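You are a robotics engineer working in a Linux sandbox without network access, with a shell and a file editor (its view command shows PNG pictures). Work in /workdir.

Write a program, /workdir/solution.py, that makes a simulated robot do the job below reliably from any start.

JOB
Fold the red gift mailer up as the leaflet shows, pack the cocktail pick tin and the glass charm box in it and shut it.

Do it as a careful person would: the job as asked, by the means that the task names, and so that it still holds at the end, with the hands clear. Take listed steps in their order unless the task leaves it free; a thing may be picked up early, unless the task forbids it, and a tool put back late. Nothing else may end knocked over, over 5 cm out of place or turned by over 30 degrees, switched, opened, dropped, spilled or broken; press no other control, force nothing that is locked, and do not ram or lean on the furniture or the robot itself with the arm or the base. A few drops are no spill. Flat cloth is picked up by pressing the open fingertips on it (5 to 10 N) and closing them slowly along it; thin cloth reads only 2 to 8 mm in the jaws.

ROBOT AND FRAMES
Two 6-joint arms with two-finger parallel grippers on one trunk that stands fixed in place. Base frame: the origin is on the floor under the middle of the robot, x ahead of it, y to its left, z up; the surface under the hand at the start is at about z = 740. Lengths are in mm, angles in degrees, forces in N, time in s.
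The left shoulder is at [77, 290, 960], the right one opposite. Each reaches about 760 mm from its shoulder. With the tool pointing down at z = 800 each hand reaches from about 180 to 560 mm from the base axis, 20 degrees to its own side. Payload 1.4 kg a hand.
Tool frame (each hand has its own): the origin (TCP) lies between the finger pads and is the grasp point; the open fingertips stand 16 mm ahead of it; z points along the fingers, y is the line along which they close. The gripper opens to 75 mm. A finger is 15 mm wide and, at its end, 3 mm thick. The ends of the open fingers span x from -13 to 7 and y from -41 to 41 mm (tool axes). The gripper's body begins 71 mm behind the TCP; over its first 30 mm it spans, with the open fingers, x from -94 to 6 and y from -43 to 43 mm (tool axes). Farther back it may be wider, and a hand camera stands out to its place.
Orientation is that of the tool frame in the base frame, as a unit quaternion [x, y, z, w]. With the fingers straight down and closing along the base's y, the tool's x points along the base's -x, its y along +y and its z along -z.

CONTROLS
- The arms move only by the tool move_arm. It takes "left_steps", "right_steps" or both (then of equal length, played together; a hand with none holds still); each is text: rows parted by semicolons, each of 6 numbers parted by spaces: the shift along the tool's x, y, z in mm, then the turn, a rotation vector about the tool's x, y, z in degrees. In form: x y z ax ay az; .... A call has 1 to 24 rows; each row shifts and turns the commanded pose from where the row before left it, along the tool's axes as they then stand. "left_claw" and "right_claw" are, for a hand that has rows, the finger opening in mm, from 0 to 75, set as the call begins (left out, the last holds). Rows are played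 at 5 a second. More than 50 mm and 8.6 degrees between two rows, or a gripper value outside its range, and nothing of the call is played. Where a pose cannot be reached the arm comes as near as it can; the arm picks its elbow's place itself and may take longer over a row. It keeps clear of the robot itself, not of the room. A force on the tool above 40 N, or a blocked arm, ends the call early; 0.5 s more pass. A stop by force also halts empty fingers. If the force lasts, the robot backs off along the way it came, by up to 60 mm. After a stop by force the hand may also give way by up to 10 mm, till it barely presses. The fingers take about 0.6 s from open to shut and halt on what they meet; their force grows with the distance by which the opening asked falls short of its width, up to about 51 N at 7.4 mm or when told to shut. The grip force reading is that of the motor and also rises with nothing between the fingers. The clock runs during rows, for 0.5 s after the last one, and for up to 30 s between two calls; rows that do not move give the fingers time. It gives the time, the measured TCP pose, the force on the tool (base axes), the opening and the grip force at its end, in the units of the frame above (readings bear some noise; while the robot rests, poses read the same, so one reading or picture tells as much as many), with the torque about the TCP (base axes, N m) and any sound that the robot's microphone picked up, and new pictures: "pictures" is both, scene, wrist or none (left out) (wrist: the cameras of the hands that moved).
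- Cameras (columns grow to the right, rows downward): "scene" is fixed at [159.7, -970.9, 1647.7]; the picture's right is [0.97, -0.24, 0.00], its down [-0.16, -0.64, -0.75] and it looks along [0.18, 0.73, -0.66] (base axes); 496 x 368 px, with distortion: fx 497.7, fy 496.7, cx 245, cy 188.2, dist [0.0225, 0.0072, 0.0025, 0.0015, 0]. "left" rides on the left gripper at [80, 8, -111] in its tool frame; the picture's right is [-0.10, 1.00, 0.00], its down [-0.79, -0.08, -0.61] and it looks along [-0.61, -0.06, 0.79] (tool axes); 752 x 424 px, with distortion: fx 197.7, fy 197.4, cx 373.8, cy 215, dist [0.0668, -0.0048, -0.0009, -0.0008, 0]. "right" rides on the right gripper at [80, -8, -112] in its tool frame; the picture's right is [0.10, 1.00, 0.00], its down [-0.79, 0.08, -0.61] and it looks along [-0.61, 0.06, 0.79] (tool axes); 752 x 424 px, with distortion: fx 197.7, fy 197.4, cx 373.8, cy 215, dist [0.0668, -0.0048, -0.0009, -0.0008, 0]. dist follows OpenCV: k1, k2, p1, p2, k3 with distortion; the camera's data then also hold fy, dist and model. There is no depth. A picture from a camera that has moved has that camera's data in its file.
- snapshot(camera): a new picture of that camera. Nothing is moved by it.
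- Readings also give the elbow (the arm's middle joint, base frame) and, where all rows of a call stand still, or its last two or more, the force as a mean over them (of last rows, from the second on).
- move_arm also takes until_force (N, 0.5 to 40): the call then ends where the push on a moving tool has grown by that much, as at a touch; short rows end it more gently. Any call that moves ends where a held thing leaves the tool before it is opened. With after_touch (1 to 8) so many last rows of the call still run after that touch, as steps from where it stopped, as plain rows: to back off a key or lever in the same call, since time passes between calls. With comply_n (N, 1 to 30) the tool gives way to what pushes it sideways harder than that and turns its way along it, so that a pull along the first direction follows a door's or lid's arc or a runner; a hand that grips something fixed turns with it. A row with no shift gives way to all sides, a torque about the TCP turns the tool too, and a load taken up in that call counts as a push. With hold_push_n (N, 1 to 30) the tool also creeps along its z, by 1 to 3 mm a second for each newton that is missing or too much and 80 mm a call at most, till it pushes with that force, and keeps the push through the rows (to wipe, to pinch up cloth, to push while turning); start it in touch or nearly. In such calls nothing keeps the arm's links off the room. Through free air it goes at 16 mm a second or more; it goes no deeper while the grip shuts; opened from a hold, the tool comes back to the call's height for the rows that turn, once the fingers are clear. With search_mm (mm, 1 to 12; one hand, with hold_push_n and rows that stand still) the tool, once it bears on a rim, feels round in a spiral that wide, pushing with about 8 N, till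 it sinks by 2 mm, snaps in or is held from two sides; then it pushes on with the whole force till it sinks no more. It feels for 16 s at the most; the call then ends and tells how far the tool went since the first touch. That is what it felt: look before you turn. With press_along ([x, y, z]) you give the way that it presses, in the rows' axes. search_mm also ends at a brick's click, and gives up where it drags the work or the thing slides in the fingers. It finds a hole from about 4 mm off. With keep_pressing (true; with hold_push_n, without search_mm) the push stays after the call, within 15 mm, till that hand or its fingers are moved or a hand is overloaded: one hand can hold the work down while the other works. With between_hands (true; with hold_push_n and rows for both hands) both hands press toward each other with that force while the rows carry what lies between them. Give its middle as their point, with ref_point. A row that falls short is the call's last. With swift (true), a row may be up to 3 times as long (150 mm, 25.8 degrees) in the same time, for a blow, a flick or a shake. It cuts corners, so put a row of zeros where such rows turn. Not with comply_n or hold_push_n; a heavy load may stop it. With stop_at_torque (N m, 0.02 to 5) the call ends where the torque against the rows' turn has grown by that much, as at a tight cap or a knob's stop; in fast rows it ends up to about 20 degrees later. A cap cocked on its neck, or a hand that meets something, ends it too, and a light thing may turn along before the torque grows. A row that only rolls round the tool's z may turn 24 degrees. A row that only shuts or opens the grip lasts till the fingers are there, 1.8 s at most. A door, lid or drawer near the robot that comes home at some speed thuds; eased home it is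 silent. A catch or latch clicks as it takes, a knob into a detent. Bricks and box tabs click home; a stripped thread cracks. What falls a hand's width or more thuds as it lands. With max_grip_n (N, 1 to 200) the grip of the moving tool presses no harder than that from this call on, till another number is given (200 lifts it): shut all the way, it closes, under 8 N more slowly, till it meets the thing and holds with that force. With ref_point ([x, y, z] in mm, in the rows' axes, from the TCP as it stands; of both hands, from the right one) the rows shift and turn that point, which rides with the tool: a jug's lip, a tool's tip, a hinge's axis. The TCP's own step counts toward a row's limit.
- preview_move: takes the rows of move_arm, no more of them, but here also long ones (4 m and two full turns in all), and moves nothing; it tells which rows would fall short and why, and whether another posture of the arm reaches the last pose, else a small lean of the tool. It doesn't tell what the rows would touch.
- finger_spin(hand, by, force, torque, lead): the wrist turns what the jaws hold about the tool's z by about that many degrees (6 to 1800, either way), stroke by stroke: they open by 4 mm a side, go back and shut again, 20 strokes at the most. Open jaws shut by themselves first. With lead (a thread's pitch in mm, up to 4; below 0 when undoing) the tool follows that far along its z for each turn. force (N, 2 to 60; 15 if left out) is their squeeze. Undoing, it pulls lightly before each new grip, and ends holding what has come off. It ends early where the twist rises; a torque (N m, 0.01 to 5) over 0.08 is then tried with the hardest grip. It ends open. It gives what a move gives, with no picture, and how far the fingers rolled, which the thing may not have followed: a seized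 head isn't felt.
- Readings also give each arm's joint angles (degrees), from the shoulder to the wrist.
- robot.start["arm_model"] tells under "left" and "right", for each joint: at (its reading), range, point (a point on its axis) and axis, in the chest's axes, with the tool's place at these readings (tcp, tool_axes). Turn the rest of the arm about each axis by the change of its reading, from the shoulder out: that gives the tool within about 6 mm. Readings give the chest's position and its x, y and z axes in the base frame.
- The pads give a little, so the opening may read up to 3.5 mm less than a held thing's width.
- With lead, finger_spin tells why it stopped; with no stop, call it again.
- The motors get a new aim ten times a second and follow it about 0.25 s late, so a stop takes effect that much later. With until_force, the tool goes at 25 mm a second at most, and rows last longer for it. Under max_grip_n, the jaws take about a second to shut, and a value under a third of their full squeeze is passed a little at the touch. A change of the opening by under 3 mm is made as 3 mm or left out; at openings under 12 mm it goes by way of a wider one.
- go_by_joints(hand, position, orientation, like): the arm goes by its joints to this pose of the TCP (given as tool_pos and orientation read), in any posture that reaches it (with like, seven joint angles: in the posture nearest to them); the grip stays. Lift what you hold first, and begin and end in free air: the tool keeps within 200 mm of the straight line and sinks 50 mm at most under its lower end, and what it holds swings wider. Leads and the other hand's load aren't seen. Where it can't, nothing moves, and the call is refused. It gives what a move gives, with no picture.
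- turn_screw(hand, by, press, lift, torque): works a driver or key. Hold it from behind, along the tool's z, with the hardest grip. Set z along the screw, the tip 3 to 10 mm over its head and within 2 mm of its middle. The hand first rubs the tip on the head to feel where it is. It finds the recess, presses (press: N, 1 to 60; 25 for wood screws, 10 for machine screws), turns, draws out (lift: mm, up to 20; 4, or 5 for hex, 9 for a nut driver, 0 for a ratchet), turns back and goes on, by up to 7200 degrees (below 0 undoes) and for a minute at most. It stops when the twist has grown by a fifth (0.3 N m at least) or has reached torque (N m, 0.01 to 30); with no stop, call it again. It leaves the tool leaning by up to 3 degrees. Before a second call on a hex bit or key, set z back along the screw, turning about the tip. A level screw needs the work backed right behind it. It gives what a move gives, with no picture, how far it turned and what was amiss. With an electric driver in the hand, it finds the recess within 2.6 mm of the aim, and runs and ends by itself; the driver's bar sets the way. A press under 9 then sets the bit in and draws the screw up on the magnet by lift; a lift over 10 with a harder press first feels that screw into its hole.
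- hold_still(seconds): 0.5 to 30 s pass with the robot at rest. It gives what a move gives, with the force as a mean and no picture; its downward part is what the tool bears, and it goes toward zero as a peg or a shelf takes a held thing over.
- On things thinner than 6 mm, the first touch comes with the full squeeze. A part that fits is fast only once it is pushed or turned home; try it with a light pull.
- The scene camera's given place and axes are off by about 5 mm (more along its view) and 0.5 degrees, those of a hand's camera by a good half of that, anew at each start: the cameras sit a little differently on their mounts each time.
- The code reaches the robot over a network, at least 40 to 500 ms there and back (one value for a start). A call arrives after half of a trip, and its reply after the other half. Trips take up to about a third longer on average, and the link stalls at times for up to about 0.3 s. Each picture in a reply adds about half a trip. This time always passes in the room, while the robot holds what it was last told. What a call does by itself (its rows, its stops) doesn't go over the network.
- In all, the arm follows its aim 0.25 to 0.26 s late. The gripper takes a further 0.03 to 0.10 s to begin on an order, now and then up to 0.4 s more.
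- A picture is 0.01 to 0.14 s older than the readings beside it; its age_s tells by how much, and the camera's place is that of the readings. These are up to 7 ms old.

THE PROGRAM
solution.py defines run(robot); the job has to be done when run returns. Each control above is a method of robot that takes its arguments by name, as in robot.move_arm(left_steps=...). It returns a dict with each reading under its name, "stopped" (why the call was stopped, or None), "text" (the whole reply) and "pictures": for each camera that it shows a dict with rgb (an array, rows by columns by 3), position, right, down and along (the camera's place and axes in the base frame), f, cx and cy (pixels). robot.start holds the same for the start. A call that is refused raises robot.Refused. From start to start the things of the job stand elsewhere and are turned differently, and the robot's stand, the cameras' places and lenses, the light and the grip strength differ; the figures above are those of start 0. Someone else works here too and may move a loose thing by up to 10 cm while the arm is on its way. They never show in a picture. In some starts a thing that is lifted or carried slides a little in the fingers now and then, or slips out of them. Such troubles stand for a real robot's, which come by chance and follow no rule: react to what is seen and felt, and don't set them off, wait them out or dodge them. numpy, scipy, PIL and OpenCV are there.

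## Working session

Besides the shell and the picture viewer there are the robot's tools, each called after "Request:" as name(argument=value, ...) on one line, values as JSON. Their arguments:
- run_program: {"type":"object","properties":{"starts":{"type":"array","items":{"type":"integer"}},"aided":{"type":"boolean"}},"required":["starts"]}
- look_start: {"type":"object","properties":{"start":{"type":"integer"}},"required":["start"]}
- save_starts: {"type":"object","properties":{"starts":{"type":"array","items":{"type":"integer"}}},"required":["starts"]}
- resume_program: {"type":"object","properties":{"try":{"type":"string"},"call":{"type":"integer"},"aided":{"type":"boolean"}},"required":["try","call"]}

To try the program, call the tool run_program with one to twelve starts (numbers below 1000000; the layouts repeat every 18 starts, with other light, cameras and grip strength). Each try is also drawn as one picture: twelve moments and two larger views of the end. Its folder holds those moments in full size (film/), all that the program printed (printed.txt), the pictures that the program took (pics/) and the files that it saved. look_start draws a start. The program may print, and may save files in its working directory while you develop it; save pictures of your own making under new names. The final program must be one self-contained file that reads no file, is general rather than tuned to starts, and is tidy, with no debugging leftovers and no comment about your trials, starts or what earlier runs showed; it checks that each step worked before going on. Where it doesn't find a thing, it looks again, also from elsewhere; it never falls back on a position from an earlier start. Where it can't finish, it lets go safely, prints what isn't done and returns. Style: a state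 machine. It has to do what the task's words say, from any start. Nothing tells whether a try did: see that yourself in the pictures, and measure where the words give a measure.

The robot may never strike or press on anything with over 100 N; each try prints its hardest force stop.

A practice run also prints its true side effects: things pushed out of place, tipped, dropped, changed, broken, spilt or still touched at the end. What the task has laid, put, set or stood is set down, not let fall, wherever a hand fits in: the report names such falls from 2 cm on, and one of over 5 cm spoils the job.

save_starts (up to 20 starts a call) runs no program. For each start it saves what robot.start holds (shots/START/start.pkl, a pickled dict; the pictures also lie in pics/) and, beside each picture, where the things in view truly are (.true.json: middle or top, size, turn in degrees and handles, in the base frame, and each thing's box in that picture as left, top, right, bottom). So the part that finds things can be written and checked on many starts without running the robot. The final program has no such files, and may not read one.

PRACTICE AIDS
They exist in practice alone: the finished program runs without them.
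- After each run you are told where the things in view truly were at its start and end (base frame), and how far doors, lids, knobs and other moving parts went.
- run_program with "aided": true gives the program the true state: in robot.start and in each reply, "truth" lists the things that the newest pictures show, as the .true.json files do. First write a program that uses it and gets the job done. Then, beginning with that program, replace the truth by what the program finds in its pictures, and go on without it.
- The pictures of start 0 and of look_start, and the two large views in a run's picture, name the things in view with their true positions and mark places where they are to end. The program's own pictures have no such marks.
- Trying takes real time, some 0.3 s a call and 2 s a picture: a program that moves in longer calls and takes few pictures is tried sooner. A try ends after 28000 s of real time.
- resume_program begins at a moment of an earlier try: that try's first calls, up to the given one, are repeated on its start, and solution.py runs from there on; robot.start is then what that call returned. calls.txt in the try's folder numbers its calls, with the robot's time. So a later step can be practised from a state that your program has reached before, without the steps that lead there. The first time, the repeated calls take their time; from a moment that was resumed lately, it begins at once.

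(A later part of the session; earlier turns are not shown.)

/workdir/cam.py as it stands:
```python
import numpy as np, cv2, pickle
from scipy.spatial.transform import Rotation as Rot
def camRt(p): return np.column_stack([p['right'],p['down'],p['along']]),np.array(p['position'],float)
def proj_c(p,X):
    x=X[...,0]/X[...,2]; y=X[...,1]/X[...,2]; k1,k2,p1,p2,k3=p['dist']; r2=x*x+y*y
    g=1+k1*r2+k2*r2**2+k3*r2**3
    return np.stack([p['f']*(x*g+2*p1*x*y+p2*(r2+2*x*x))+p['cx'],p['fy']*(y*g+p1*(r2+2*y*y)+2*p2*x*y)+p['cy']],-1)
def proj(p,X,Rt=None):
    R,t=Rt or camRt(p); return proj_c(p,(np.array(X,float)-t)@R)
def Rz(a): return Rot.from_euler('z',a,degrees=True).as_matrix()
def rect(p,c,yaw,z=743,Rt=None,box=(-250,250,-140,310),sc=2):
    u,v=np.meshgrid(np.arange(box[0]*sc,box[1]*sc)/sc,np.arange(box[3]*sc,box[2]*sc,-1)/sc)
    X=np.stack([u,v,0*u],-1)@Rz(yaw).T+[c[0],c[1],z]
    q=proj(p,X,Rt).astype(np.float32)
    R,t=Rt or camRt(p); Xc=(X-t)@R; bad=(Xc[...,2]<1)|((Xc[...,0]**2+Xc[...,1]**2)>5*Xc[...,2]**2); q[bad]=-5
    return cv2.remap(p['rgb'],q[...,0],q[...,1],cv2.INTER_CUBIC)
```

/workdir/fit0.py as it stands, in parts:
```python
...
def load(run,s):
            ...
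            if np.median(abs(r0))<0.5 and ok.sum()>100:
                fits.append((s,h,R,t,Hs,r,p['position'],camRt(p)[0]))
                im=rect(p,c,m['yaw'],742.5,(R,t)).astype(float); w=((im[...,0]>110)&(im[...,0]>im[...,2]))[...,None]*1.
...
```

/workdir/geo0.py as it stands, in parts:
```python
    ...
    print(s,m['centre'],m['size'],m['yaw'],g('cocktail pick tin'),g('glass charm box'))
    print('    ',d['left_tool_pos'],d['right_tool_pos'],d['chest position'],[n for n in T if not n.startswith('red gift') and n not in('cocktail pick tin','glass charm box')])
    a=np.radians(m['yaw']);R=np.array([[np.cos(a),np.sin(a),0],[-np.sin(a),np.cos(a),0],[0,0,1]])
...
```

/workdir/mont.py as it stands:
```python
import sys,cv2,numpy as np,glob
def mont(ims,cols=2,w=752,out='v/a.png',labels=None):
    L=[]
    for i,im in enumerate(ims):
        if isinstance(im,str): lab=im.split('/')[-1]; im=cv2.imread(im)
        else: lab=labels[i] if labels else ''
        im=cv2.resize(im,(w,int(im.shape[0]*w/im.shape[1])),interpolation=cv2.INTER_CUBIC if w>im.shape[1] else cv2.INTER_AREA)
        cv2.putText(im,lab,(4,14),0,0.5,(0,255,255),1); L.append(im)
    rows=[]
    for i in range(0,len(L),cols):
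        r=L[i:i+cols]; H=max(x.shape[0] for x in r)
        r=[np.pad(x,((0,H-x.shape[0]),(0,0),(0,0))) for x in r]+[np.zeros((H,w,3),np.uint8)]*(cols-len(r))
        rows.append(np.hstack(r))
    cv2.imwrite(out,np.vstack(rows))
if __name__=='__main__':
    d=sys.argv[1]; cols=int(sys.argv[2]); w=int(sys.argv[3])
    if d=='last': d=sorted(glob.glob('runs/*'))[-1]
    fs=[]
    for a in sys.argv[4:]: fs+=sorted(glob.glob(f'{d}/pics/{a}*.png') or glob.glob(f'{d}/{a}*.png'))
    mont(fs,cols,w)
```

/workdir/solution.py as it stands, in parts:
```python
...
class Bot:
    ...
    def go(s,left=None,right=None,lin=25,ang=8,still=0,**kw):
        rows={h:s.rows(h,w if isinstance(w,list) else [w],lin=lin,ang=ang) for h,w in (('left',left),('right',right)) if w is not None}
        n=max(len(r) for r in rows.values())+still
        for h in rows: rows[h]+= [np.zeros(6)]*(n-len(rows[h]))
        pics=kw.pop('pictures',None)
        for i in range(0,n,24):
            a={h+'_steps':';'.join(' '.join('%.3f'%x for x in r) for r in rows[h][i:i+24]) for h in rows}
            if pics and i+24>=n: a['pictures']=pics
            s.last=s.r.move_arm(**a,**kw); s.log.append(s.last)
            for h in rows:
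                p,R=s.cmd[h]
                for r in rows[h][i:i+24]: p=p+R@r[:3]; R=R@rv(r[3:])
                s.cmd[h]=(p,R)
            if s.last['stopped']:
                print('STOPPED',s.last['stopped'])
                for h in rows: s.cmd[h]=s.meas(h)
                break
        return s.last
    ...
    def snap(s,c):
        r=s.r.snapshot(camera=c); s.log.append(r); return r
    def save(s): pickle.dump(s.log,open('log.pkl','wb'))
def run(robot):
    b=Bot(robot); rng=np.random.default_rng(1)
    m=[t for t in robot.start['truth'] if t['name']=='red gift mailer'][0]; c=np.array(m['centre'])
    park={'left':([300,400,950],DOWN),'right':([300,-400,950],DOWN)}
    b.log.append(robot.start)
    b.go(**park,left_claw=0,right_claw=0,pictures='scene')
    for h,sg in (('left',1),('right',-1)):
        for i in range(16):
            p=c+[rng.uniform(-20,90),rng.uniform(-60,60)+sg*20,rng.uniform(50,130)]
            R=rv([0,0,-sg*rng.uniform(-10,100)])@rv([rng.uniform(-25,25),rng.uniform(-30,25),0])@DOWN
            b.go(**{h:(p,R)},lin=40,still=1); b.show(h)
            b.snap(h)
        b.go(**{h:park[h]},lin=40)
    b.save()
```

View /workdir/v/a.png

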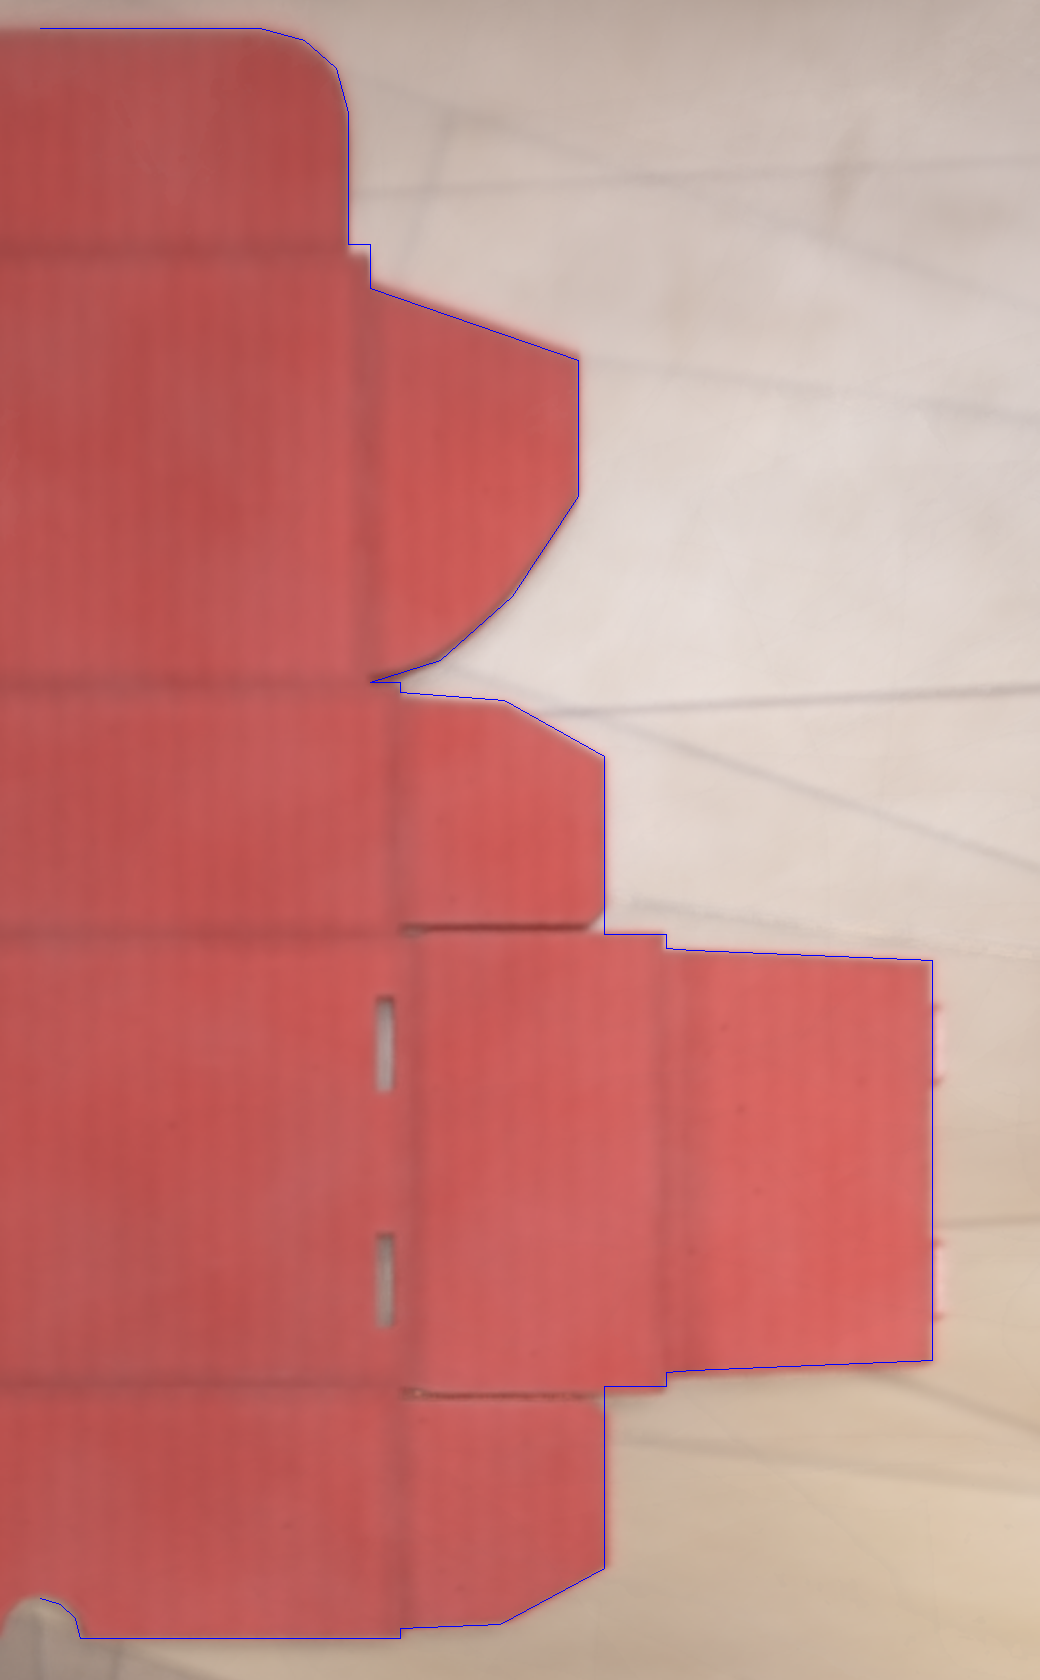

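```bash
cd /workdir; cat > kin.py <<'E'
import numpy as np
from scipy.spatial.transform import Rotation as Rot
np.set_printoptions(precision=2, suppress=True, linewidth=200)
J6=[0,1,3,4,5,6]
def rod(a,t):
    K=np.array([[0,-a[2],a[1]],[a[2],0,-a[0]],[-a[1],a[0],0]]); return np.eye(3)+np.sin(t)*K+(1-np.cos(t))*K@K
class Arm:
    def __init__(s,m,chest):
        s.at=np.array(m['at'])[J6]; s.P=np.array(m['point'])[J6]+chest; s.A=np.array(m['axis'])[J6]; s.A/=np.linalg.norm(s.A,axis=1)[:,None]
        s.tcp=np.array(m['tcp'])+chest; s.R=Rot.from_matrix(np.array(m['tool_axes']).T).as_matrix(); s.rng=np.array(m['range'])[J6]
    def fk(s,q,full=False):
        R=np.eye(3); t=np.zeros(3); P=[];A=[]
        for i in range(6):
            P.append(R@s.P[i]+t); A.append(R@s.A[i])
            Q=rod(s.A[i],np.radians(q[i]-s.at[i])); t=t+R@(s.P[i]-Q@s.P[i]); R=R@Q
        return (R@s.tcp+t,R@s.R)+((np.array(P),np.array(A)) if full else ())
E
cat > fit1.py <<'E'
from kin import *
import pickle,sys
from scipy.optimize import least_squares
F=pickle.load(open('fits.pkl','rb'))
def lg(R): return np.degrees(Rot.from_matrix(R).as_rotvec())
def rv(v): return Rot.from_rotvec(np.radians(v)).as_matrix()
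def grav(a,q):
    p,R,P,A=a.fk(q,True)
    ms=[(1,1.2,(P[1]+P[2])/2),(2,1.0,(P[2]+P[3])/2),(3,0.45,P[4]),(4,0.4,P[5]),(5,0.7,P[5]+R[:,2]*40)]
    return np.array([sum(np.cross(c-P[i],[0,0,-9.81*m])@A[i] for j,m,c in ms if j>=i) for i in range(6)])/1000
for s in (2,10,13):
  st=pickle.load(open(f'shots/{s}/start.pkl','rb'))
  for h in ('left','right'):
    a=Arm(st['arm_model'][h],np.array([0,0,960.]))
    D=[f for f in F if f[0]==s and f[1]==h]
    rows=[]
    for (_,_,R,t,Hs,r,t0,R0) in D:
        q=np.array(r[h+'_joint angles'])[J6]; p,Rt,P,A=a.fk(q,True)
        pm=np.array(r[h+'_tool_pos']); Rm=Rot.from_quat(r[h+'_orientation']).as_matrix()
        Dd=R@R0.T; dt=Dd@(pm-t0)+t-pm
        Jq=np.vstack([np.cross(A,pm-P).T*np.pi/180,A.T]); g=grav(a,q)
        Jm=np.block([[Rm,np.zeros((3,3))],[np.zeros((3,3)),Rm]])
        Jb=np.block([[np.eye(3),np.cross(np.eye(3),pm-[340,0,740]).T*np.pi/180],[np.zeros((3,3)),np.eye(3)]])
        rows.append((np.r_[dt,lg(Dd)],Jq,Jq*g,Jm,Jb,np.r_[pm-p,lg(Rm@Rt.T)]))
    y=np.concatenate([r[0] for r in rows]); w=np.tile([1,1,1,4,4,4],len(rows))
    print(s,h,'fk diff',np.abs([r[5] for r in rows]).max(0))
    for name,idx,sig in (('q',[1,3],[3]*6+[2,2,2,.4,.4,.4]),('q+b',[1,3,4],[3]*6+[2,2,2,.4,.4,.4]+[.5,.5,.5,.1,.1,.3]),('q+g+b',[1,2,3,4],[3]*6+[.5]*6+[2,2,2,.4,.4,.4]+[.5,.5,.5,.1,.1,.3])):
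        M=np.vstack([np.hstack([r[i] for i in idx]) for r in rows]); W=w.copy()*1.
        for it in range(5):
            x=np.linalg.solve((M*W[:,None]).T@(M*W[:,None])+np.diag(1/np.array(sig)**2),(M*W[:,None]).T@(y*W)); e=y-M@x; W=w/np.sqrt(1+(e*w/3)**2)
        print('  ',name,1.48*np.median(abs(e.reshape(-1,6)),0),x[:18] if name!='q+b' else '')
E
python3 fit1.py
```

```text
2 left fk diff [0.53 0.41 0.52 0.09 0.13 0.1 ]
   q [2.41 2.09 2.09 0.33 0.29 0.25] [-1.43  2.53 -2.45  4.08 -0.44 -1.99 -1.33 -0.14 -3.27 -0.23  0.54  0.03]
   q+b [2.37 1.03 1.59 0.14 0.27 0.25] 
   q+g+b [1.96 1.28 0.87 0.22 0.12 0.24] [-1.55  3.02 -2.45  3.69 -0.49 -1.04  0.   -0.11  0.13  0.53 -0.13 -0.   -0.17  0.81 -1.33 -0.18  0.51 -0.01]
2 right fk diff [0.56 0.45 0.43 0.09 0.12 0.12]
   q [1.7  3.39 1.66 0.35 0.42 0.18] [ 1.11 -1.91  3.56 -4.78  0.2   5.   -1.18  2.34  0.85 -0.06 -0.    0.02]
   q+b [1.1  2.43 1.98 0.28 0.19 0.13] 
   q+g+b [0.87 1.91 1.96 0.25 0.2  0.12] [ 1.19 -1.97  2.53 -4.72  0.05  4.16  0.    0.    0.19  0.21  0.6  -0.   -1.5   1.54  1.58 -0.23 -0.01  0.03]
10 left fk diff [0.49 0.37 0.56 0.17 0.13 0.15]
   q [0.94 1.34 1.09 0.43 0.31 0.34] [ 0.78  0.23  0.66 -1.99  1.11 -2.03  0.07  1.24  0.4  -0.14 -0.11 -0.  ]
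   q+b [1.08 0.97 0.72 0.29 0.11 0.32] 
   q+g+b [0.7  0.67 0.67 0.19 0.24 0.32] [ 0.74 -0.05  0.33 -1.82  1.12 -2.57  0.    0.02  0.02  0.54 -0.01 -0.    0.13  1.08  1.48  0.1  -0.03  0.02]
10 right fk diff [0.47 0.51 0.51 0.1  0.16 0.09]
   q [1.79 1.8  1.58 0.18 0.14 0.2 ] [-0.97  0.37 -0.17  1.31 -0.39  1.01  1.71 -1.47 -2.18 -0.01 -0.    0.06]
   q+b [1.77 1.83 1.47 0.14 0.12 0.15] 
   q+g+b [1.54 1.72 1.37 0.14 0.08 0.16] [-1.11 -0.45 -0.46  1.19 -0.45  1.28  0.    0.06  0.07  0.56 -0.07 -0.    1.87 -0.99 -1.21  0.05 -0.08  0.05]
13 left fk diff [0.38 0.42 0.38 0.11 0.14 0.1 ]
   q [2.7  1.96 3.03 0.39 0.58 0.42] [-2.03  2.6  -2.38  3.92 -0.07 -2.98  3.47  0.38 -3.79 -0.02  0.29  0.04]
   q+b [2.3  2.48 2.12 0.24 0.46 0.27] 
   q+g+b [2.51 2.21 0.83 0.33 0.26 0.24] [-1.98  2.89 -2.42  4.22 -0.21 -1.77  0.   -0.08  0.02  0.87 -0.01  0.    2.64  0.3  -0.81  0.05  0.14  0.02]
13 right fk diff [0.74 0.67 0.5  0.14 0.16 0.13]
   q [1.19 1.44 0.48 0.24 0.19 0.2 ] [ 0.56 -0.1   0.73 -1.4   1.4  -2.98  0.75  1.38  1.15 -0.18  0.07 -0.09]
   q+b [1.18 1.18 0.5  0.24 0.18 0.23] 
   q+g+b [1.21 1.   0.59 0.16 0.09 0.23] [ 0.46 -0.57 -0.06 -1.44  1.18 -3.11  0.    0.03  0.16  0.59 -0.12  0.    1.18  1.3   2.25 -0.11 -0.02 -0.09]
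```

```bash
cd /workdir; ls; ls runs; python3 - <<'E'
from cam import *
from mont import mont
L=pickle.load(open('runs/002_start3/log.pkl','rb'))
ims=[]
for i,h in ((3,'left'),(4,'right'),(5,'left'),(5,'right')):
    p=L[i]['pictures'][h]; r=L[i]; t=np.array(r[h+'_tool_pos']); R=Rot.from_quat(r[h+'_orientation']).as_matrix(); o=r[h+'_opening']/2
    x0,y0=(300,170); im=cv2.resize(p['rgb'][y0:y0+90,x0:x0+150,::-1],None,fx=5,fy=5,interpolation=cv2.INTER_CUBIC)
    for sg in (-1,1):
        for X,c in (([0,sg*o,0],(0,255,0)),([0,sg*o,16],(255,0,0)),([7,sg*o,16],(0,255,255)),([-13,sg*o,0],(255,0,255))):
            q=proj(p,t+R@X); cv2.circle(im,(int((q[0]-x0+.5)*5),int((q[1]-y0+.5)*5)),3,c,-1)
    ims.append(im)
mont(ims,2,750)
E
```

```text
avg.npy
cam.py
e1.py
e2.py
fit0.py
fit1.py
fits.pkl
geo0.py
kin.py
lib0.py
mont.py
pics
runs
shots
solution.py
start0
v
002_start3
003_start10
003_start13
003_start2
```

View /workdir/v/a.png

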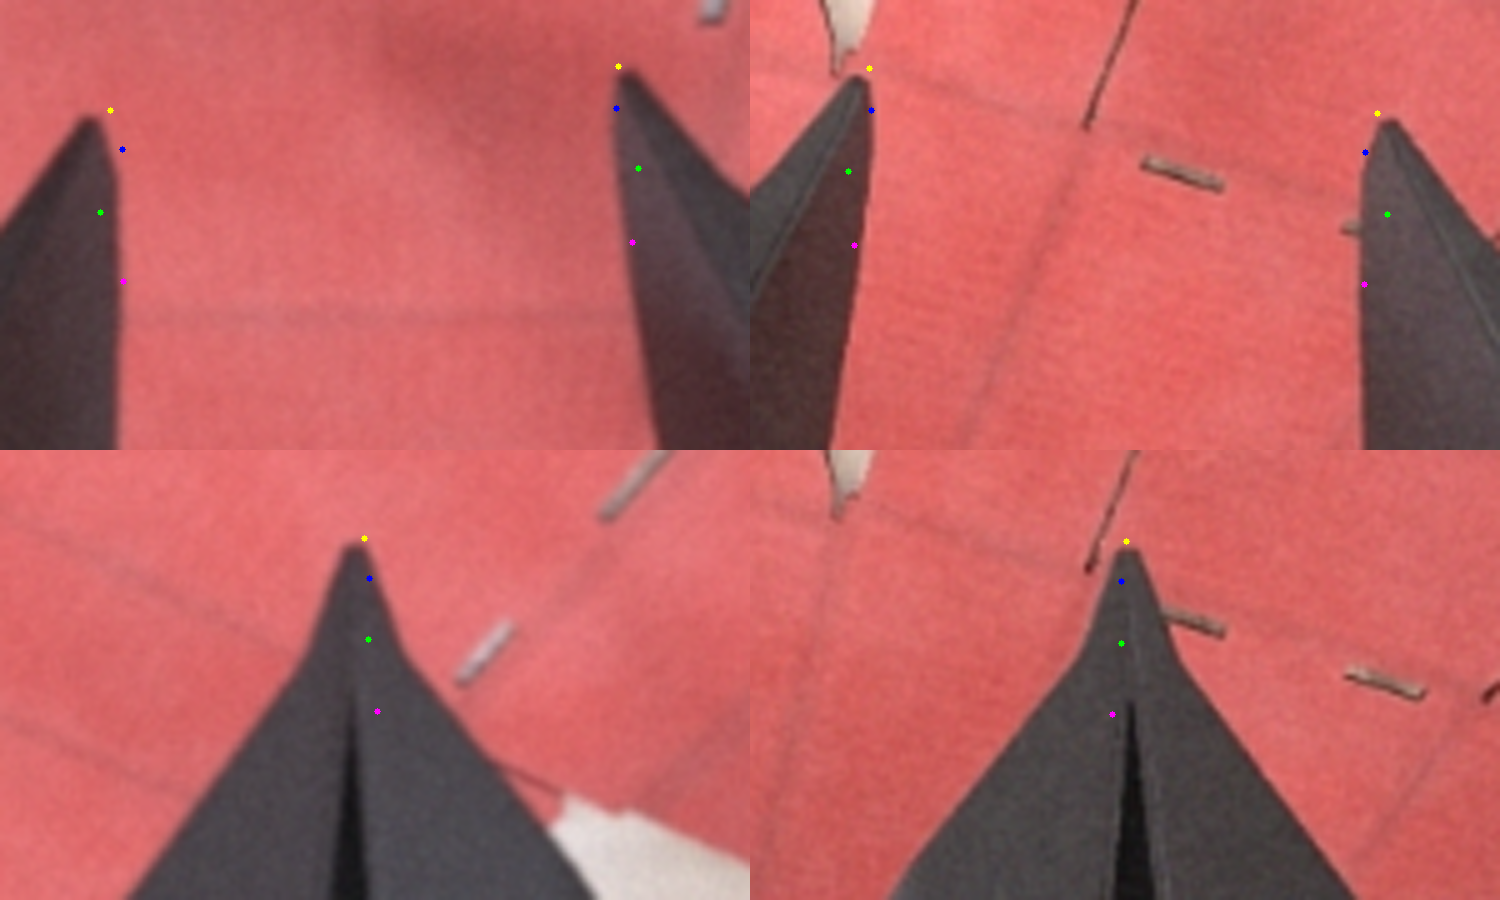

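```bash
cd /workdir; cat > lib1.py <<'E'
import numpy as np, cv2, pickle, time, json
from scipy.spatial.transform import Rotation as Rot
from scipy.ndimage import map_coordinates, gaussian_filter
np.set_printoptions(precision=1, suppress=True, linewidth=220)
SIDES=('left','right'); J6=[0,1,3,4,5,6]; A=lambda *x: np.array(x,float)
def rv(v):
    v=np.radians(np.asarray(v,float)); t=np.sqrt(v@v)
    if t<1e-12: return np.eye(3)
    a=v/t; K=np.array([[0,-a[2],a[1]],[a[2],0,-a[0]],[-a[1],a[0],0]]); return np.eye(3)+np.sin(t)*K+(1-np.cos(t))*K@K
def lg(R): return np.degrees(cv2.Rodrigues(R)[0].ravel())
def unit(v): v=np.array(v,float); return v/np.linalg.norm(v)
def frame(z,x):
    z=unit(z); x=unit(np.array(x,float)-np.dot(x,z)*z); return np.column_stack([x,np.cross(z,x),z])
DOWN=frame([0,0,-1],[-1,0,0]); TIP=A(0,0,16)
class Arm:
    def __init__(s,m,chest):
        s.at=np.array(m['at'])[J6]; s.P=np.array(m['point'])[J6]+chest; s.A=np.array(m['axis'])[J6]; s.A/=np.linalg.norm(s.A,axis=1)[:,None]
        s.tcp=np.array(m['tcp'])+chest; s.R=Rot.from_matrix(np.array(m['tool_axes']).T).as_matrix(); s.rng=np.array(m['range'])[J6]
    def fk(s,q,full=False):
        R=np.eye(3); t=np.zeros(3); P=[];Ax=[]
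        for i in range(6):
            P.append(R@s.P[i]+t); Ax.append(R@s.A[i])
            Q=rv(s.A[i]*(q[i]-s.at[i])); t=t+R@(s.P[i]-Q@s.P[i]); R=R@Q
        return (R@s.tcp+t,R@s.R)+((np.array(P),np.array(Ax)) if full else ())
    def jac(s,q):
        p,R,P,Ax=s.fk(q,True); return p,R,np.vstack([np.cross(Ax,p-P).T*np.pi/180,Ax.T])
    def ik(s,p,R,q):
        q=np.array(q,float); W=A(1,1,1,3,3,3)
        for it in range(40):
            p0,R0,J=s.jac(q); e=np.r_[p-p0,lg(R@R0.T)]*W
            if e@e<1e-4: break
            J=J*W[:,None]; d=np.linalg.solve(J.T@J+1e-3*np.eye(6),J.T@e); q+=d*min(1,25/abs(d).max())
        return q,np.sqrt(e@e)
    def margin(s,q): return np.minimum(q-s.rng[:,0],s.rng[:,1]-q)
    def sag(s,q):
        p,R,P,Ax=s.fk(q,True)
        ms=[(1,1.2,(P[1]+P[2])/2),(2,1.0,(P[2]+P[3])/2),(3,0.45,P[4]),(4,0.4,P[5]),(5,0.7,P[5]+R[:,2]*40)]
        return np.array([sum(m*((c[0]-P[i,0])*Ax[i,1]-(c[1]-P[i,1])*Ax[i,0]) for j,m,c in ms if j>=i) for i in range(6)])*9.81e-3*A(0,.03,.08,.55,.3,0)
def camRt(p): return np.column_stack([p['right'],p['down'],p['along']]),np.array(p['position'],float)
def proj(p,X,Rt):
    X=(np.asarray(X,float)-Rt[1])@Rt[0]; z=np.maximum(X[...,2],1)
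    x=X[...,0]/z; y=X[...,1]/z; k1,k2,p1,p2,k3=p['dist']; r2=np.minimum(x*x+y*y,9)
    g=1+k1*r2+k2*r2**2+k3*r2**3
    return np.stack([p['f']*(x*g+2*p1*x*y+p2*(r2+2*x*x))+p['cx'],p['fy']*(y*g+p1*(r2+2*y*y)+2*p2*x*y)+p['cy']],-1)
HALF=[(0,-109.5),(5,-110.8),(8.7,-114.5),(10,-119.5),(90,-119.5),(90,-117),(115,-116),(141,-102),(141,-59),(141,-56.5),(156.3,-56.5),(156.3,-53),(163,-52.5),(223,-50),
 (223,50),(163,52.5),(156.3,53),(156.3,56.5),(141,56.5),(141,59),(141,101),(116,115),(90,117),(90,119.5),(82.3,119.5),(100,125.5),(118,141),(134.5,166),(134.5,201),(82.3,219),(82.3,228),(77,228),(77,262),(74,273),(66,280),(55,283),(0,283)]
def samples(half,step=4):
    P=np.array(half,float); P=np.vstack([P,(P*[-1,1])[::-1][1:-1]]); pts=[];nr=[]
    for i in range(len(P)):
        a,b=P[i],P[(i+1)%len(P)]; L=np.linalg.norm(b-a)
        if L<9: continue
        k=int((L-4)//step)+1; d=(b-a)/L
        for t in np.linspace(3,L-3,k): pts.append([*(a+t*d),2.5]); nr.append([d[1],-d[0],0])
    return np.array(pts),np.array(nr)
BX,BN=samples(HALF)
def edges(p,X,N,Rt,rng,ch):
    q=proj(p,X,Rt); n=proj(p,X+0.5*N,Rt)-q
    T=np.cross(N,[0,0,1.]); t=proj(p,X+0.5*T,Rt)-q; t/=np.linalg.norm(t,axis=1)[:,None]+1e-9
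    m=np.stack([t[:,1],-t[:,0]],1); m*=np.sign((m*n).sum(1))[:,None]
    s=np.arange(-rng-3,rng+3.01,0.5); g=q[:,None]+s[None,:,None]*m[:,None]; H,W=ch[0].shape; Xc=(X-Rt[1])@Rt[0]
    ok=(g[...,0].min(1)>1)&(g[...,0].max(1)<W-2)&(g[...,1].min(1)>1)&(g[...,1].max(1)<H-2)&(Xc[:,2]>0.3*np.linalg.norm(Xc,axis=1))
    r,G=[map_coordinates(c,[g[...,1],g[...,0]],order=1,mode='nearest') for c in ch]
    d=r[:,:-4]-r[:,4:]; d=d[:,4:-4]; k=d.argmax(1); i=np.arange(len(k))
    kk=np.clip(k,1,d.shape[1]-2); a,b,c=d[i,kk-1],d[i,kk],d[i,kk+1]
    off=s[kk+6]+0.5*np.clip(0.5*(a-c)/np.minimum(a-2*b+c,-1e-6),-1,1)
    ok&=(k==kk)&(r[i,kk+1]>0.42)&(r[i,kk+11]<0.36)&(G[i,kk+11]>0.9*G[i,kk+1])&(b>0.08)
    return ok,q+off[:,None]*m,m
def chans(p):
    f=gaussian_filter(p['rgb'].astype(np.float32),(0.7,0.7,0)); return (f[...,0]-f[...,1])/(f[...,0]+10),f[...,1]
def fitcam(p,X,N,Rt,rngs=(20,12,7,4,3,3)):
    R,t=Rt; ch=chans(p)
    for rng in rngs:
        ok,e,m=edges(p,X,N,(R,t),rng,ch)
        if ok.sum()<20: return None
        for it in range(3):
            def res(x): return ((proj(p,X[ok],(rv(x[3:])@R,t+x[:3]))-e[ok])*m[ok]).sum(1)
            r0=res(np.zeros(6)); J=np.stack([(res(np.eye(6)[k]*0.01)-r0)/0.01 for k in range(6)],1)
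            w=1/(1+(r0/(0.2*rng))**2); Hs=J.T@(w[:,None]*J); x=-np.linalg.solve(Hs+0.01*np.eye(6),J.T@(w*r0))
            R=rv(x[3:])@R; t=t+x[:3]
    return (R,t),ok,r0,Hs
class Bot:
    def __init__(s,robot):
        s.r=robot; s.last=robot.start; s.log=[robot.start]; s.out=open('out.txt','w'); s.n=0
        s.arm={h:Arm(robot.start['arm_model'][h],A(0,0,960)) for h in SIDES} if 'arm_model' in robot.start else None
        s.cmd={h:s.meas(h) for h in SIDES}
        s.cal={h:np.zeros(12) for h in SIDES}; s.obs={h:[] for h in SIDES}; s.loc={h:np.zeros(3) for h in SIDES}
        s.T={}; s.note(robot.start)
    def dump(s,name):
        pickle.dump({k:getattr(s,k) for k in ('arm','cmd','cal','obs','loc','T','M','n')}|{'arm':{h:vars(a) for h,a in s.arm.items()}},open(name+'.pkl','wb'))
    def load(s,path):
        d=pickle.load(open(path,'rb')); s.__dict__.update(d); s.arm={}
        for h in SIDES: s.arm[h]=Arm.__new__(Arm); s.arm[h].__dict__.update(d['arm'][h])
    def p(s,*a): print(*a,file=s.out,flush=True)
    def note(s,r):
        for t in r.get('truth',[]): s.T[t['name'].replace('red gift mailer ','')]=dict(t,n=s.n)
    def call(s,name,**kw):
        r=getattr(s.r,name)(**kw); s.log.append(r); s.n+=1; s.note(r)
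        if 'left_tool_pos' in r: s.last=r
        return r
    def truth_pose(s):
        m=s.T['red gift mailer']; s.M=(A(*m['centre'][:2],740),rv([0,0,m['yaw']]))
    def W(s,*u): return s.M[0]+s.M[1]@A(*u)
    def meas(s,h,r=None):
        r=r or s.last; return np.array(r[h+'_tool_pos'],float),Rot.from_quat(r[h+'_orientation']).as_matrix()
    def q(s,h,r=None): return np.array((r or s.last)[h+'_joint angles'])[J6]
    def true(s,h,r=None):
        a=s.arm[h]; p,R=s.meas(h,r); q,_=a.ik(p,R,s.q(h,r)); p,R=a.fk(q+s.cal[h][:6]+a.sag(q)); return p+s.loc[h],R
    def tip(s,h):
        p,R=s.true(h); return s.M[1].T@(p+R@TIP-s.M[0])
    def toread(s,h,p,R,q):
        a=s.arm[h]; qt,e=a.ik(p-s.loc[h],R,q+s.cal[h][:6]); q=qt-s.cal[h][:6]-a.sag(qt); return *a.fk(q),q,e
    def camera(s,h,pic,r=None):
        p0,R0=s.meas(h,r); C,c=camRt(pic); p,R=s.true(h,r); m=s.cal[h][6:]
        return R@rv(m[3:])@R0.T@C, p+R@(R0.T@(c-p0)+m[:3])
    def calib(s,h,pic,X=None,N=None):
        X=BX if X is None else X; N=BN if N is None else N
        f=fitcam(pic,X@s.M[1].T+s.M[0],N@s.M[1].T,s.camera(h,pic))
        if f is None or np.median(abs(f[2]))>.5: s.p('calib failed'); return
        s.obs[h].append((f[0],f[3],{k:pic[k] for k in pic if k!='rgb'},{k:v for k,v in s.last.items() if k.startswith(h)}))
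        sig=A(2,2,2,3.5,2,3,.7,.7,1.5,.3,.3,.3)
        def res(x):
            s.cal[h]=x; o=[x/sig]
            for (C,c),H,p,r in s.obs[h]:
                C1,c1=s.camera(h,p,r); e=np.r_[c1-c,lg(C1@C.T)]
                Cv=np.linalg.inv(H)*1.+np.diag(A(1,1,1,.2,.2,.2)**2); o.append(np.linalg.solve(np.linalg.cholesky(Cv),e))
            return np.concatenate(o)
        x=s.cal[h].copy()
        for it in range(2):
            r0=res(x); J=np.stack([(res(x+np.eye(12)[k]*.05)-r0)/.05 for k in range(12)],1); x=x-np.linalg.lstsq(J,r0,rcond=None)[0]
        r0=res(x); s.p('calib',h,f[1].sum(),x,r0[-6:])
    def rows(s,h,way,lin,ang):
        a=s.arm[h]; cp,cR=s.cmd[h]; q,_=a.ik(cp,cR,s.q(h)); p,R=a.fk(q+s.cal[h][:6]+a.sag(q)); p=p+s.loc[h]+R@TIP; out=[]
        for (p1,R1) in way:
            w=lg(R.T@R1); k=max(1,int(np.ceil(max(np.linalg.norm(p1-p)/lin,np.linalg.norm(w)/ang)-.05)))
            for i in range(1,k+1):
                Ri=R@rv(w*i/k); np_,nR,q,e=s.toread(h,p+(p1-p)*i/k-Ri@TIP,Ri,q)
                if e>.5 or a.margin(q).min()<6: s.p('  LIMIT',h,q,round(e,1))
                out.append(np.r_[cR.T@(np_-cp),lg(cR.T@nR)]); cp,cR=np_,nR
            p,R=p1,R1
        return out
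    def P(s,u,R): return (s.M[0]+s.M[1]@np.array(u,float),s.M[1]@R)
    def go(s,left=None,right=None,lin=35,ang=7.5,still=0,**kw):
        rows={h:s.rows(h,w if isinstance(w,list) else [w],lin,ang) for h,w in (('left',left),('right',right)) if w is not None}
        n=max(len(r) for r in rows.values())+still
        for h in rows: rows[h]+= [np.zeros(6)]*(n-len(rows[h]))
        pics=kw.pop('pictures',None)
        for i in range(0,n,24):
            a={h+'_steps':';'.join(' '.join('%.3f'%x for x in r) for r in rows[h][i:i+24]) for h in rows}
            if pics and i+24>=n: a['pictures']=pics
            s.call('move_arm',**a,**kw)
            for h in rows:
                p,R=s.cmd[h]
                for r in rows[h][i:i+24]: p=p+R@r[:3]; R=R@rv(r[3:])
                s.cmd[h]=(p,R)
            ex=[l for l in s.last['text'].split('\n') if not any(l.startswith(k) for k in ('clock','left_','right_','chest','left joints allow','right joints allow'))]
            if ex: s.p('   >>',ex)
            if s.last['stopped'] or any('out of reach' in l for l in ex):
                for h in rows: s.cmd[h]=s.meas(h)
                break
        return s.last
    def settle(s,h,u,R,n=3,tol=.8,**kw):
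        u=np.array(u,float); d=np.zeros(3); s.go(**{h:s.P(u,R)},**kw)
        for i in range(n):
            e=u-s.tip(h)
            if np.linalg.norm(e)<tol: break
            d+=e; s.go(**{h:s.P(u+d,R)})
        return d
    def ang(s):
        return ' '.join(''.join(w[0] for w in k.split())+'=%d'%t['now'] for k,t in sorted(s.T.items()) if 'now' in t and t['n']==s.n and abs(t['now'])>.5)
    def show(s,tag='',hs=SIDES):
        o=f"{s.n} {tag} t={s.last['clock']}"
        for h in hs:
            p,R=s.meas(h); c,C=s.cmd[h]; Q=s.M[1].T
            o+=f" | {h[0]} {s.tip(h)} e{Q@(p-c)} F{Q@np.array(s.last[h+'_ft_force'])}"
        m=s.T['red gift mailer']
        s.p(o,s.ang(),(s.M[1].T@(m['centre']-s.M[0]),m['yaw'],m['tilt']) if m['n']==s.n else '')
    def snap(s,c): return s.call('snapshot',camera=c)['pictures'][c]
    def save(s): pickle.dump(s.log,open('log.pkl','wb'))
def tool(az,tilt,xaz):
    """Fingers point down, leaning so that they aim toward azimuth az by tilt; tool x (camera side) toward azimuth xaz."""
    a=np.radians(az); return rv(A(np.sin(a),-np.cos(a),0)*tilt)@frame([0,0,-1],[np.cos(np.radians(xaz)),np.sin(np.radians(xaz)),0])
PARK={'left':(A(330,330,900),DOWN),'right':(A(330,-330,900),DOWN)}
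def prologue(b):
    b.truth_pose(); b.go(**PARK,left_claw=0,right_claw=0,pictures='scene')
    for h,sg in (('left',-1),('right',1)):
        for u,R in (([sg*60,40,100],tool(90,10,-90+sg*20)),([sg*20,60,70],tool(90+sg*80,25,-90+sg*80)),([sg*10,20,80],tool(90-sg*40,15,-90-sg*30)),([sg*60,0,60],tool(90,30,-90))):
            b.go(**{h:b.P(u,R)},pictures='wrist',still=1); b.calib(h,b.last['pictures'][h])
        b.go(**{h:PARK[h]})
E
cat > e3.py <<'E'
def run(robot):
    b=Bot(robot); prologue(b); b.dump('s0'); b.p('n',b.n)
    b.p(robot.preview_move(left_steps='0 0 10 0 0 0')['text'])
    # finger shape
    RL=tool(0,60,-90)
    b.go(left=b.P([-20,0,60],RL),right=b.P([150,0,120],tool(180,0,0)))
    b.go(right=b.P([70,-20,90],tool(180,0,0)),pictures='both'); b.show()
    RL=tool(0,60,180)
    b.go(left=b.P([-20,0,60],RL),right=b.P([70,-20,90],tool(180,0,0)),pictures='both'); b.show()
    b.go(left=b.P([-20,0,60],tool(0,0,-90)),right=b.P([70,0,25],tool(180,30,0)),pictures='both'); b.show()
    b.go(left=b.P([-20,0,60],tool(0,0,180)),right=b.P([70,0,25],tool(180,30,0)),pictures='both'); b.show()
    b.go(left=b.P([-20,0,60],tool(0,0,-90)),right=b.P([70,0,25],tool(180,30,0)),left_claw=75,right_claw=75,pictures='both'); b.show()
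    b.save()
E
cat lib1.py e3.py > solution.py
```

```text
(no output)
```

Request:
run_program(starts=[10], aided=true)

```text
start 10: the program ran to its end; ended at 43 s after 18 calls; force stops 0; side effects: none; picture: runs/004_start10/film.png
truly, at the start (base frame, mm): red gift mailer middle [364.0, 6.0, 741.0], turned -83.0 degrees; cocktail pick tin middle [413.0, 258.0, 749.0], turned -40.0 degrees; red gift mailer inside top [368.0, 6.0, 743.0], turned -83.0 degrees; glass charm box middle [423.0, -311.0, 750.0], turned -116.0 degrees; red gift mailer left wall top middle [344.0, 165.0, 741.0], turned to 0.0 degrees (shut 90.0, open 0.0); red gift mailer left inner wall middle [340.0, 199.0, 741.0], turned to 0.0 degrees (shut 90.0, open 0.0); red gift mailer right front ear middle [293.0, -119.0, 741.0], turned to -0.0 degrees (shut 90.0, open 0.0); red gift mailer left outer wall middle [349.0, 130.0, 741.0], turned to -0.0 degrees (shut 90.0, open 0.0); red gift mailer right outer wall middle [380.0, -118.0, 741.0], turned to -0.0 degrees (shut 90.0, open 0.0); red gift mailer right wall top middle [384.0, -153.0, 741.0], turned to 0.0 degrees (shut 90.0, open 0.0); red gift mailer right inner wall middle [389.0, -187.0, 741.0], turned to 0.0 degrees (shut 90.0, open 0.0); red gift mailer left back ear middle [436.0, 131.0, 741.0], turned to 0.0 degrees (shut 90.0, open 0.0); red gift mailer left front ear middle [264.0, 109.0, 741.0], turned to -0.0 degrees (shut 90.0, open 0.0); red gift mailer front wall middle [277.0, -5.0, 741.0], turned to 0.0 degrees (shut 90.0, open 0.0); red gift mailer right back ear middle [465.0, -97.0, 741.0], turned to 0.0 degrees (shut 90.0, open 0.0); red gift mailer left lid wing middle [525.0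, 132.0, 741.0], turned to 0.0 degrees (shut 90.0, open 0.0)
truly, at the end (base frame, mm): red gift mailer middle [364.0, 6.0, 741.0], turned -83.0 degrees; cocktail pick tin middle [413.0, 258.0, 749.0], turned -40.0 degrees; red gift mailer inside top [368.0, 6.0, 743.0], turned -83.0 degrees; glass charm box middle [423.0, -311.0, 750.0], turned -116.0 degrees; red gift mailer right outer wall middle [380.0, -118.0, 741.0], turned to -0.0 degrees (shut 90.0, open 0.0); red gift mailer right wall top middle [384.0, -153.0, 741.0], turned to 0.0 degrees (shut 90.0, open 0.0); red gift mailer right front ear middle [293.0, -119.0, 741.0], turned to -0.0 degrees (shut 90.0, open 0.0); red gift mailer right back ear middle [465.0, -97.0, 741.0], turned to 0.0 degrees (shut 90.0, open 0.0); red gift mailer back wall middle [452.0, 17.0, 741.0], turned to -0.0 degrees (shut 90.0, open 0.0); red gift mailer right inner wall middle [389.0, -187.0, 741.0], turned to 0.0 degrees (shut 90.0, open 0.0); red gift mailer front wall middle [277.0, -5.0, 741.0], turned to 0.0 degrees (shut 90.0, open 0.0); red gift mailer left outer wall middle [349.0, 130.0, 741.0], turned to -0.0 degrees (shut 90.0, open 0.0); red gift mailer left back ear middle [436.0, 131.0, 741.0], turned to 0.0 degrees (shut 90.0, open 0.0); red gift mailer left front ear middle [264.0, 109.0, 741.0], turned to -0.0 degrees (shut 90.0, open 0.0); red gift mailer left wall top middle [344.0, 165.0, 741.0], turned to 0.0 degrees (shut 90.0, open 0.0); red gift mailer lid middle [537.0, 28.0, 741.0], turned to -0.0 degrees (shut 90.0, open 0.0)
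truly, parts that move: red gift mailer left wall top turns from 90 (shut) to 0 (open) degrees: 0 at the start, 0 to 0 on the way, 0 at the end; red gift mailer left inner wall turns from 90 (shut) to 0 (open) degrees: 0 at the start, 0 to 0 on the way, 0 at the end; red gift mailer right front ear turns from 90 (shut) to 0 (open) degrees: -0 at the start, -0 to -0 on the way, -0 at the end; red gift mailer left outer wall turns from 90 (shut) to 0 (open) degrees: -0 at the start, -0 to -0 on the way, -0 at the end; red gift mailer right outer wall turns from 90 (shut) to 0 (open) degrees: -0 at the start, -0 to -0 on the way, -0 at the end; red gift mailer right wall top turns from 90 (shut) to 0 (open) degrees: 0 at the start, 0 to 0 on the way, 0 at the end; red gift mailer right inner wall turns from 90 (shut) to 0 (open) degrees: 0 at the start, 0 to 0 on the way, 0 at the end; red gift mailer left back ear turns from 90 (shut) to 0 (open) degrees: 0 at the start, 0 to 0 on the way, 0 at the end
```

```bash
cd /workdir; cat > o.sh <<'E'
d=$(ls -d runs/* | sort | tail -1); echo $d; cut -c1-${1:-250} $d/out.txt
E
sh o.sh; ls runs/*/pics | tail -42 | grep png | tr '\n' ' '
```

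```text
runs/004_start10
calib left 244 [ 0.8 -0.6  0.8 -2.1  1.3 -1.7  0.1  0.   0.1 -0.  -0.   0. ] [ 0.1 -0.1  0.1 -0.   0.1  0. ]
calib left 211 [ 1.  -1.   0.9 -2.5  1.2 -1.9 -0.1  0.2  1.  -0.4  0.3 -0.1] [ 0.3  1.   0.2 -0.1  1.1  0.6]
calib left 217 [ 0.8 -1.3  1.4 -2.6  1.1 -2.1 -1.1  0.2  2.4 -0.4  0.3 -0.1] [ 0.1 -2.4  0.6  0.  -0.4  0.1]
calib left 219 [ 0.8 -1.3  1.3 -2.4  1.1 -2.2 -1.   0.1  3.1 -0.3  0.2 -0.1] [-0.8 -0.8  0.6 -0.5  0.1  1. ]
calib right 244 [-1.1 -0.7  0.   0.9 -0.5  1.1  0.  -0.  -0.1 -0.  -0.   0. ] [ 0.   0.1 -0.  -0.  -0.   0. ]
calib right 217 [-1.  -0.5 -0.3  1.1 -0.4  1.   0.2 -0.2  0.  -0.1  0.   0.1] [-0.6 -0.2  0.4  0.4 -0.1 -0.1]
calib right 222 [-1.  -0.5 -0.2  1.1 -0.5  0.9  0.1 -0.4  0.1 -0.1  0.   0.1] [ 0.2  0.5 -0.   0.  -0.2 -0.4]
calib right 227 [-1.  -0.5 -0.1  1.  -0.5  0.8  0.2 -0.3  0.1 -0.1  0.   0.1] [ 0.3  0.6  1.2 -0.   0.3 -1.9]
n 11
every row is in reach
13  t=33.6 | l [-22.    7.3  62.2] e[-2.1  7.   2.3] F[-0.6  0.8  2.1] | r [ 73.1 -22.4  90.4] e[ 3.1 -2.1  0.3] F[ 3.5 -2.8  0.3]  (array([0., 0., 1.]), -83.0, 0)
14  t=36.8 | l [-20.    0.4  57.1] e[-0.1  0.4 -2.9] F[ 0.6  2.4 -3.4] | r [ 72.9 -22.3  90.5] e[ 2.9 -2.1  0.4] F[ 2.3 -2.7 -0.1]  (array([0., 0., 1.]), -83.0, 0)
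15  t=40.3 | l [-18.2  -2.7  62.6] e[ 1.6 -2.7  2.6] F[-0.5 -1.8 -0.4] | r [68.6  4.9 30.1] e[-1.7  4.8  5.3] F[ 0.2 -0.   1.4]  (array([0., 0., 1.]), -83.0, 0)
   >> ['left hand out of reach, approached as far as the arm can: row 3 (row 3: the arm would meet the other arm; short by 0.0 mm and 7.0 degrees)']
16  t=41.7 | l [-20.2   0.4  63.2] e[0. 0. 0.] F[-3.5 -3.7  0.2] | r [68.7  4.7 29.9] e[0. 0. 0.] F[-0.1  0.1  1.4]  (array([0., 0., 1.]), -83.0, 0)
17  t=42.9 | l [-24.3   6.9  58.9] e[-4.2  6.5 -1.2] F[2.4 4.9 1.7] | r [78.2 -9.7 18.7] e[ 8.3 -9.2 -6.5] F[ 2.4 -2.1  0.4]  (array([0., 0., 1.]), -83.0, 0)
003_left.png 005_left.png 006_left.png 009_right.png 011_right.png 012_right.png 014_right.png 019_right.png 019_scene.png 020_left.png 020_right.png 020_scene.png 021_left.png 021_right.png 021_scene.png 022_left.png 022_right.png 022_scene.png 023_left.png 023_right.png 023_scene.png 
```

```bash
cd /workdir; python3 mont.py last 2 752 019_right 020_right 021_right 023_right 021_left 023_left
```

```text
(no output)
```

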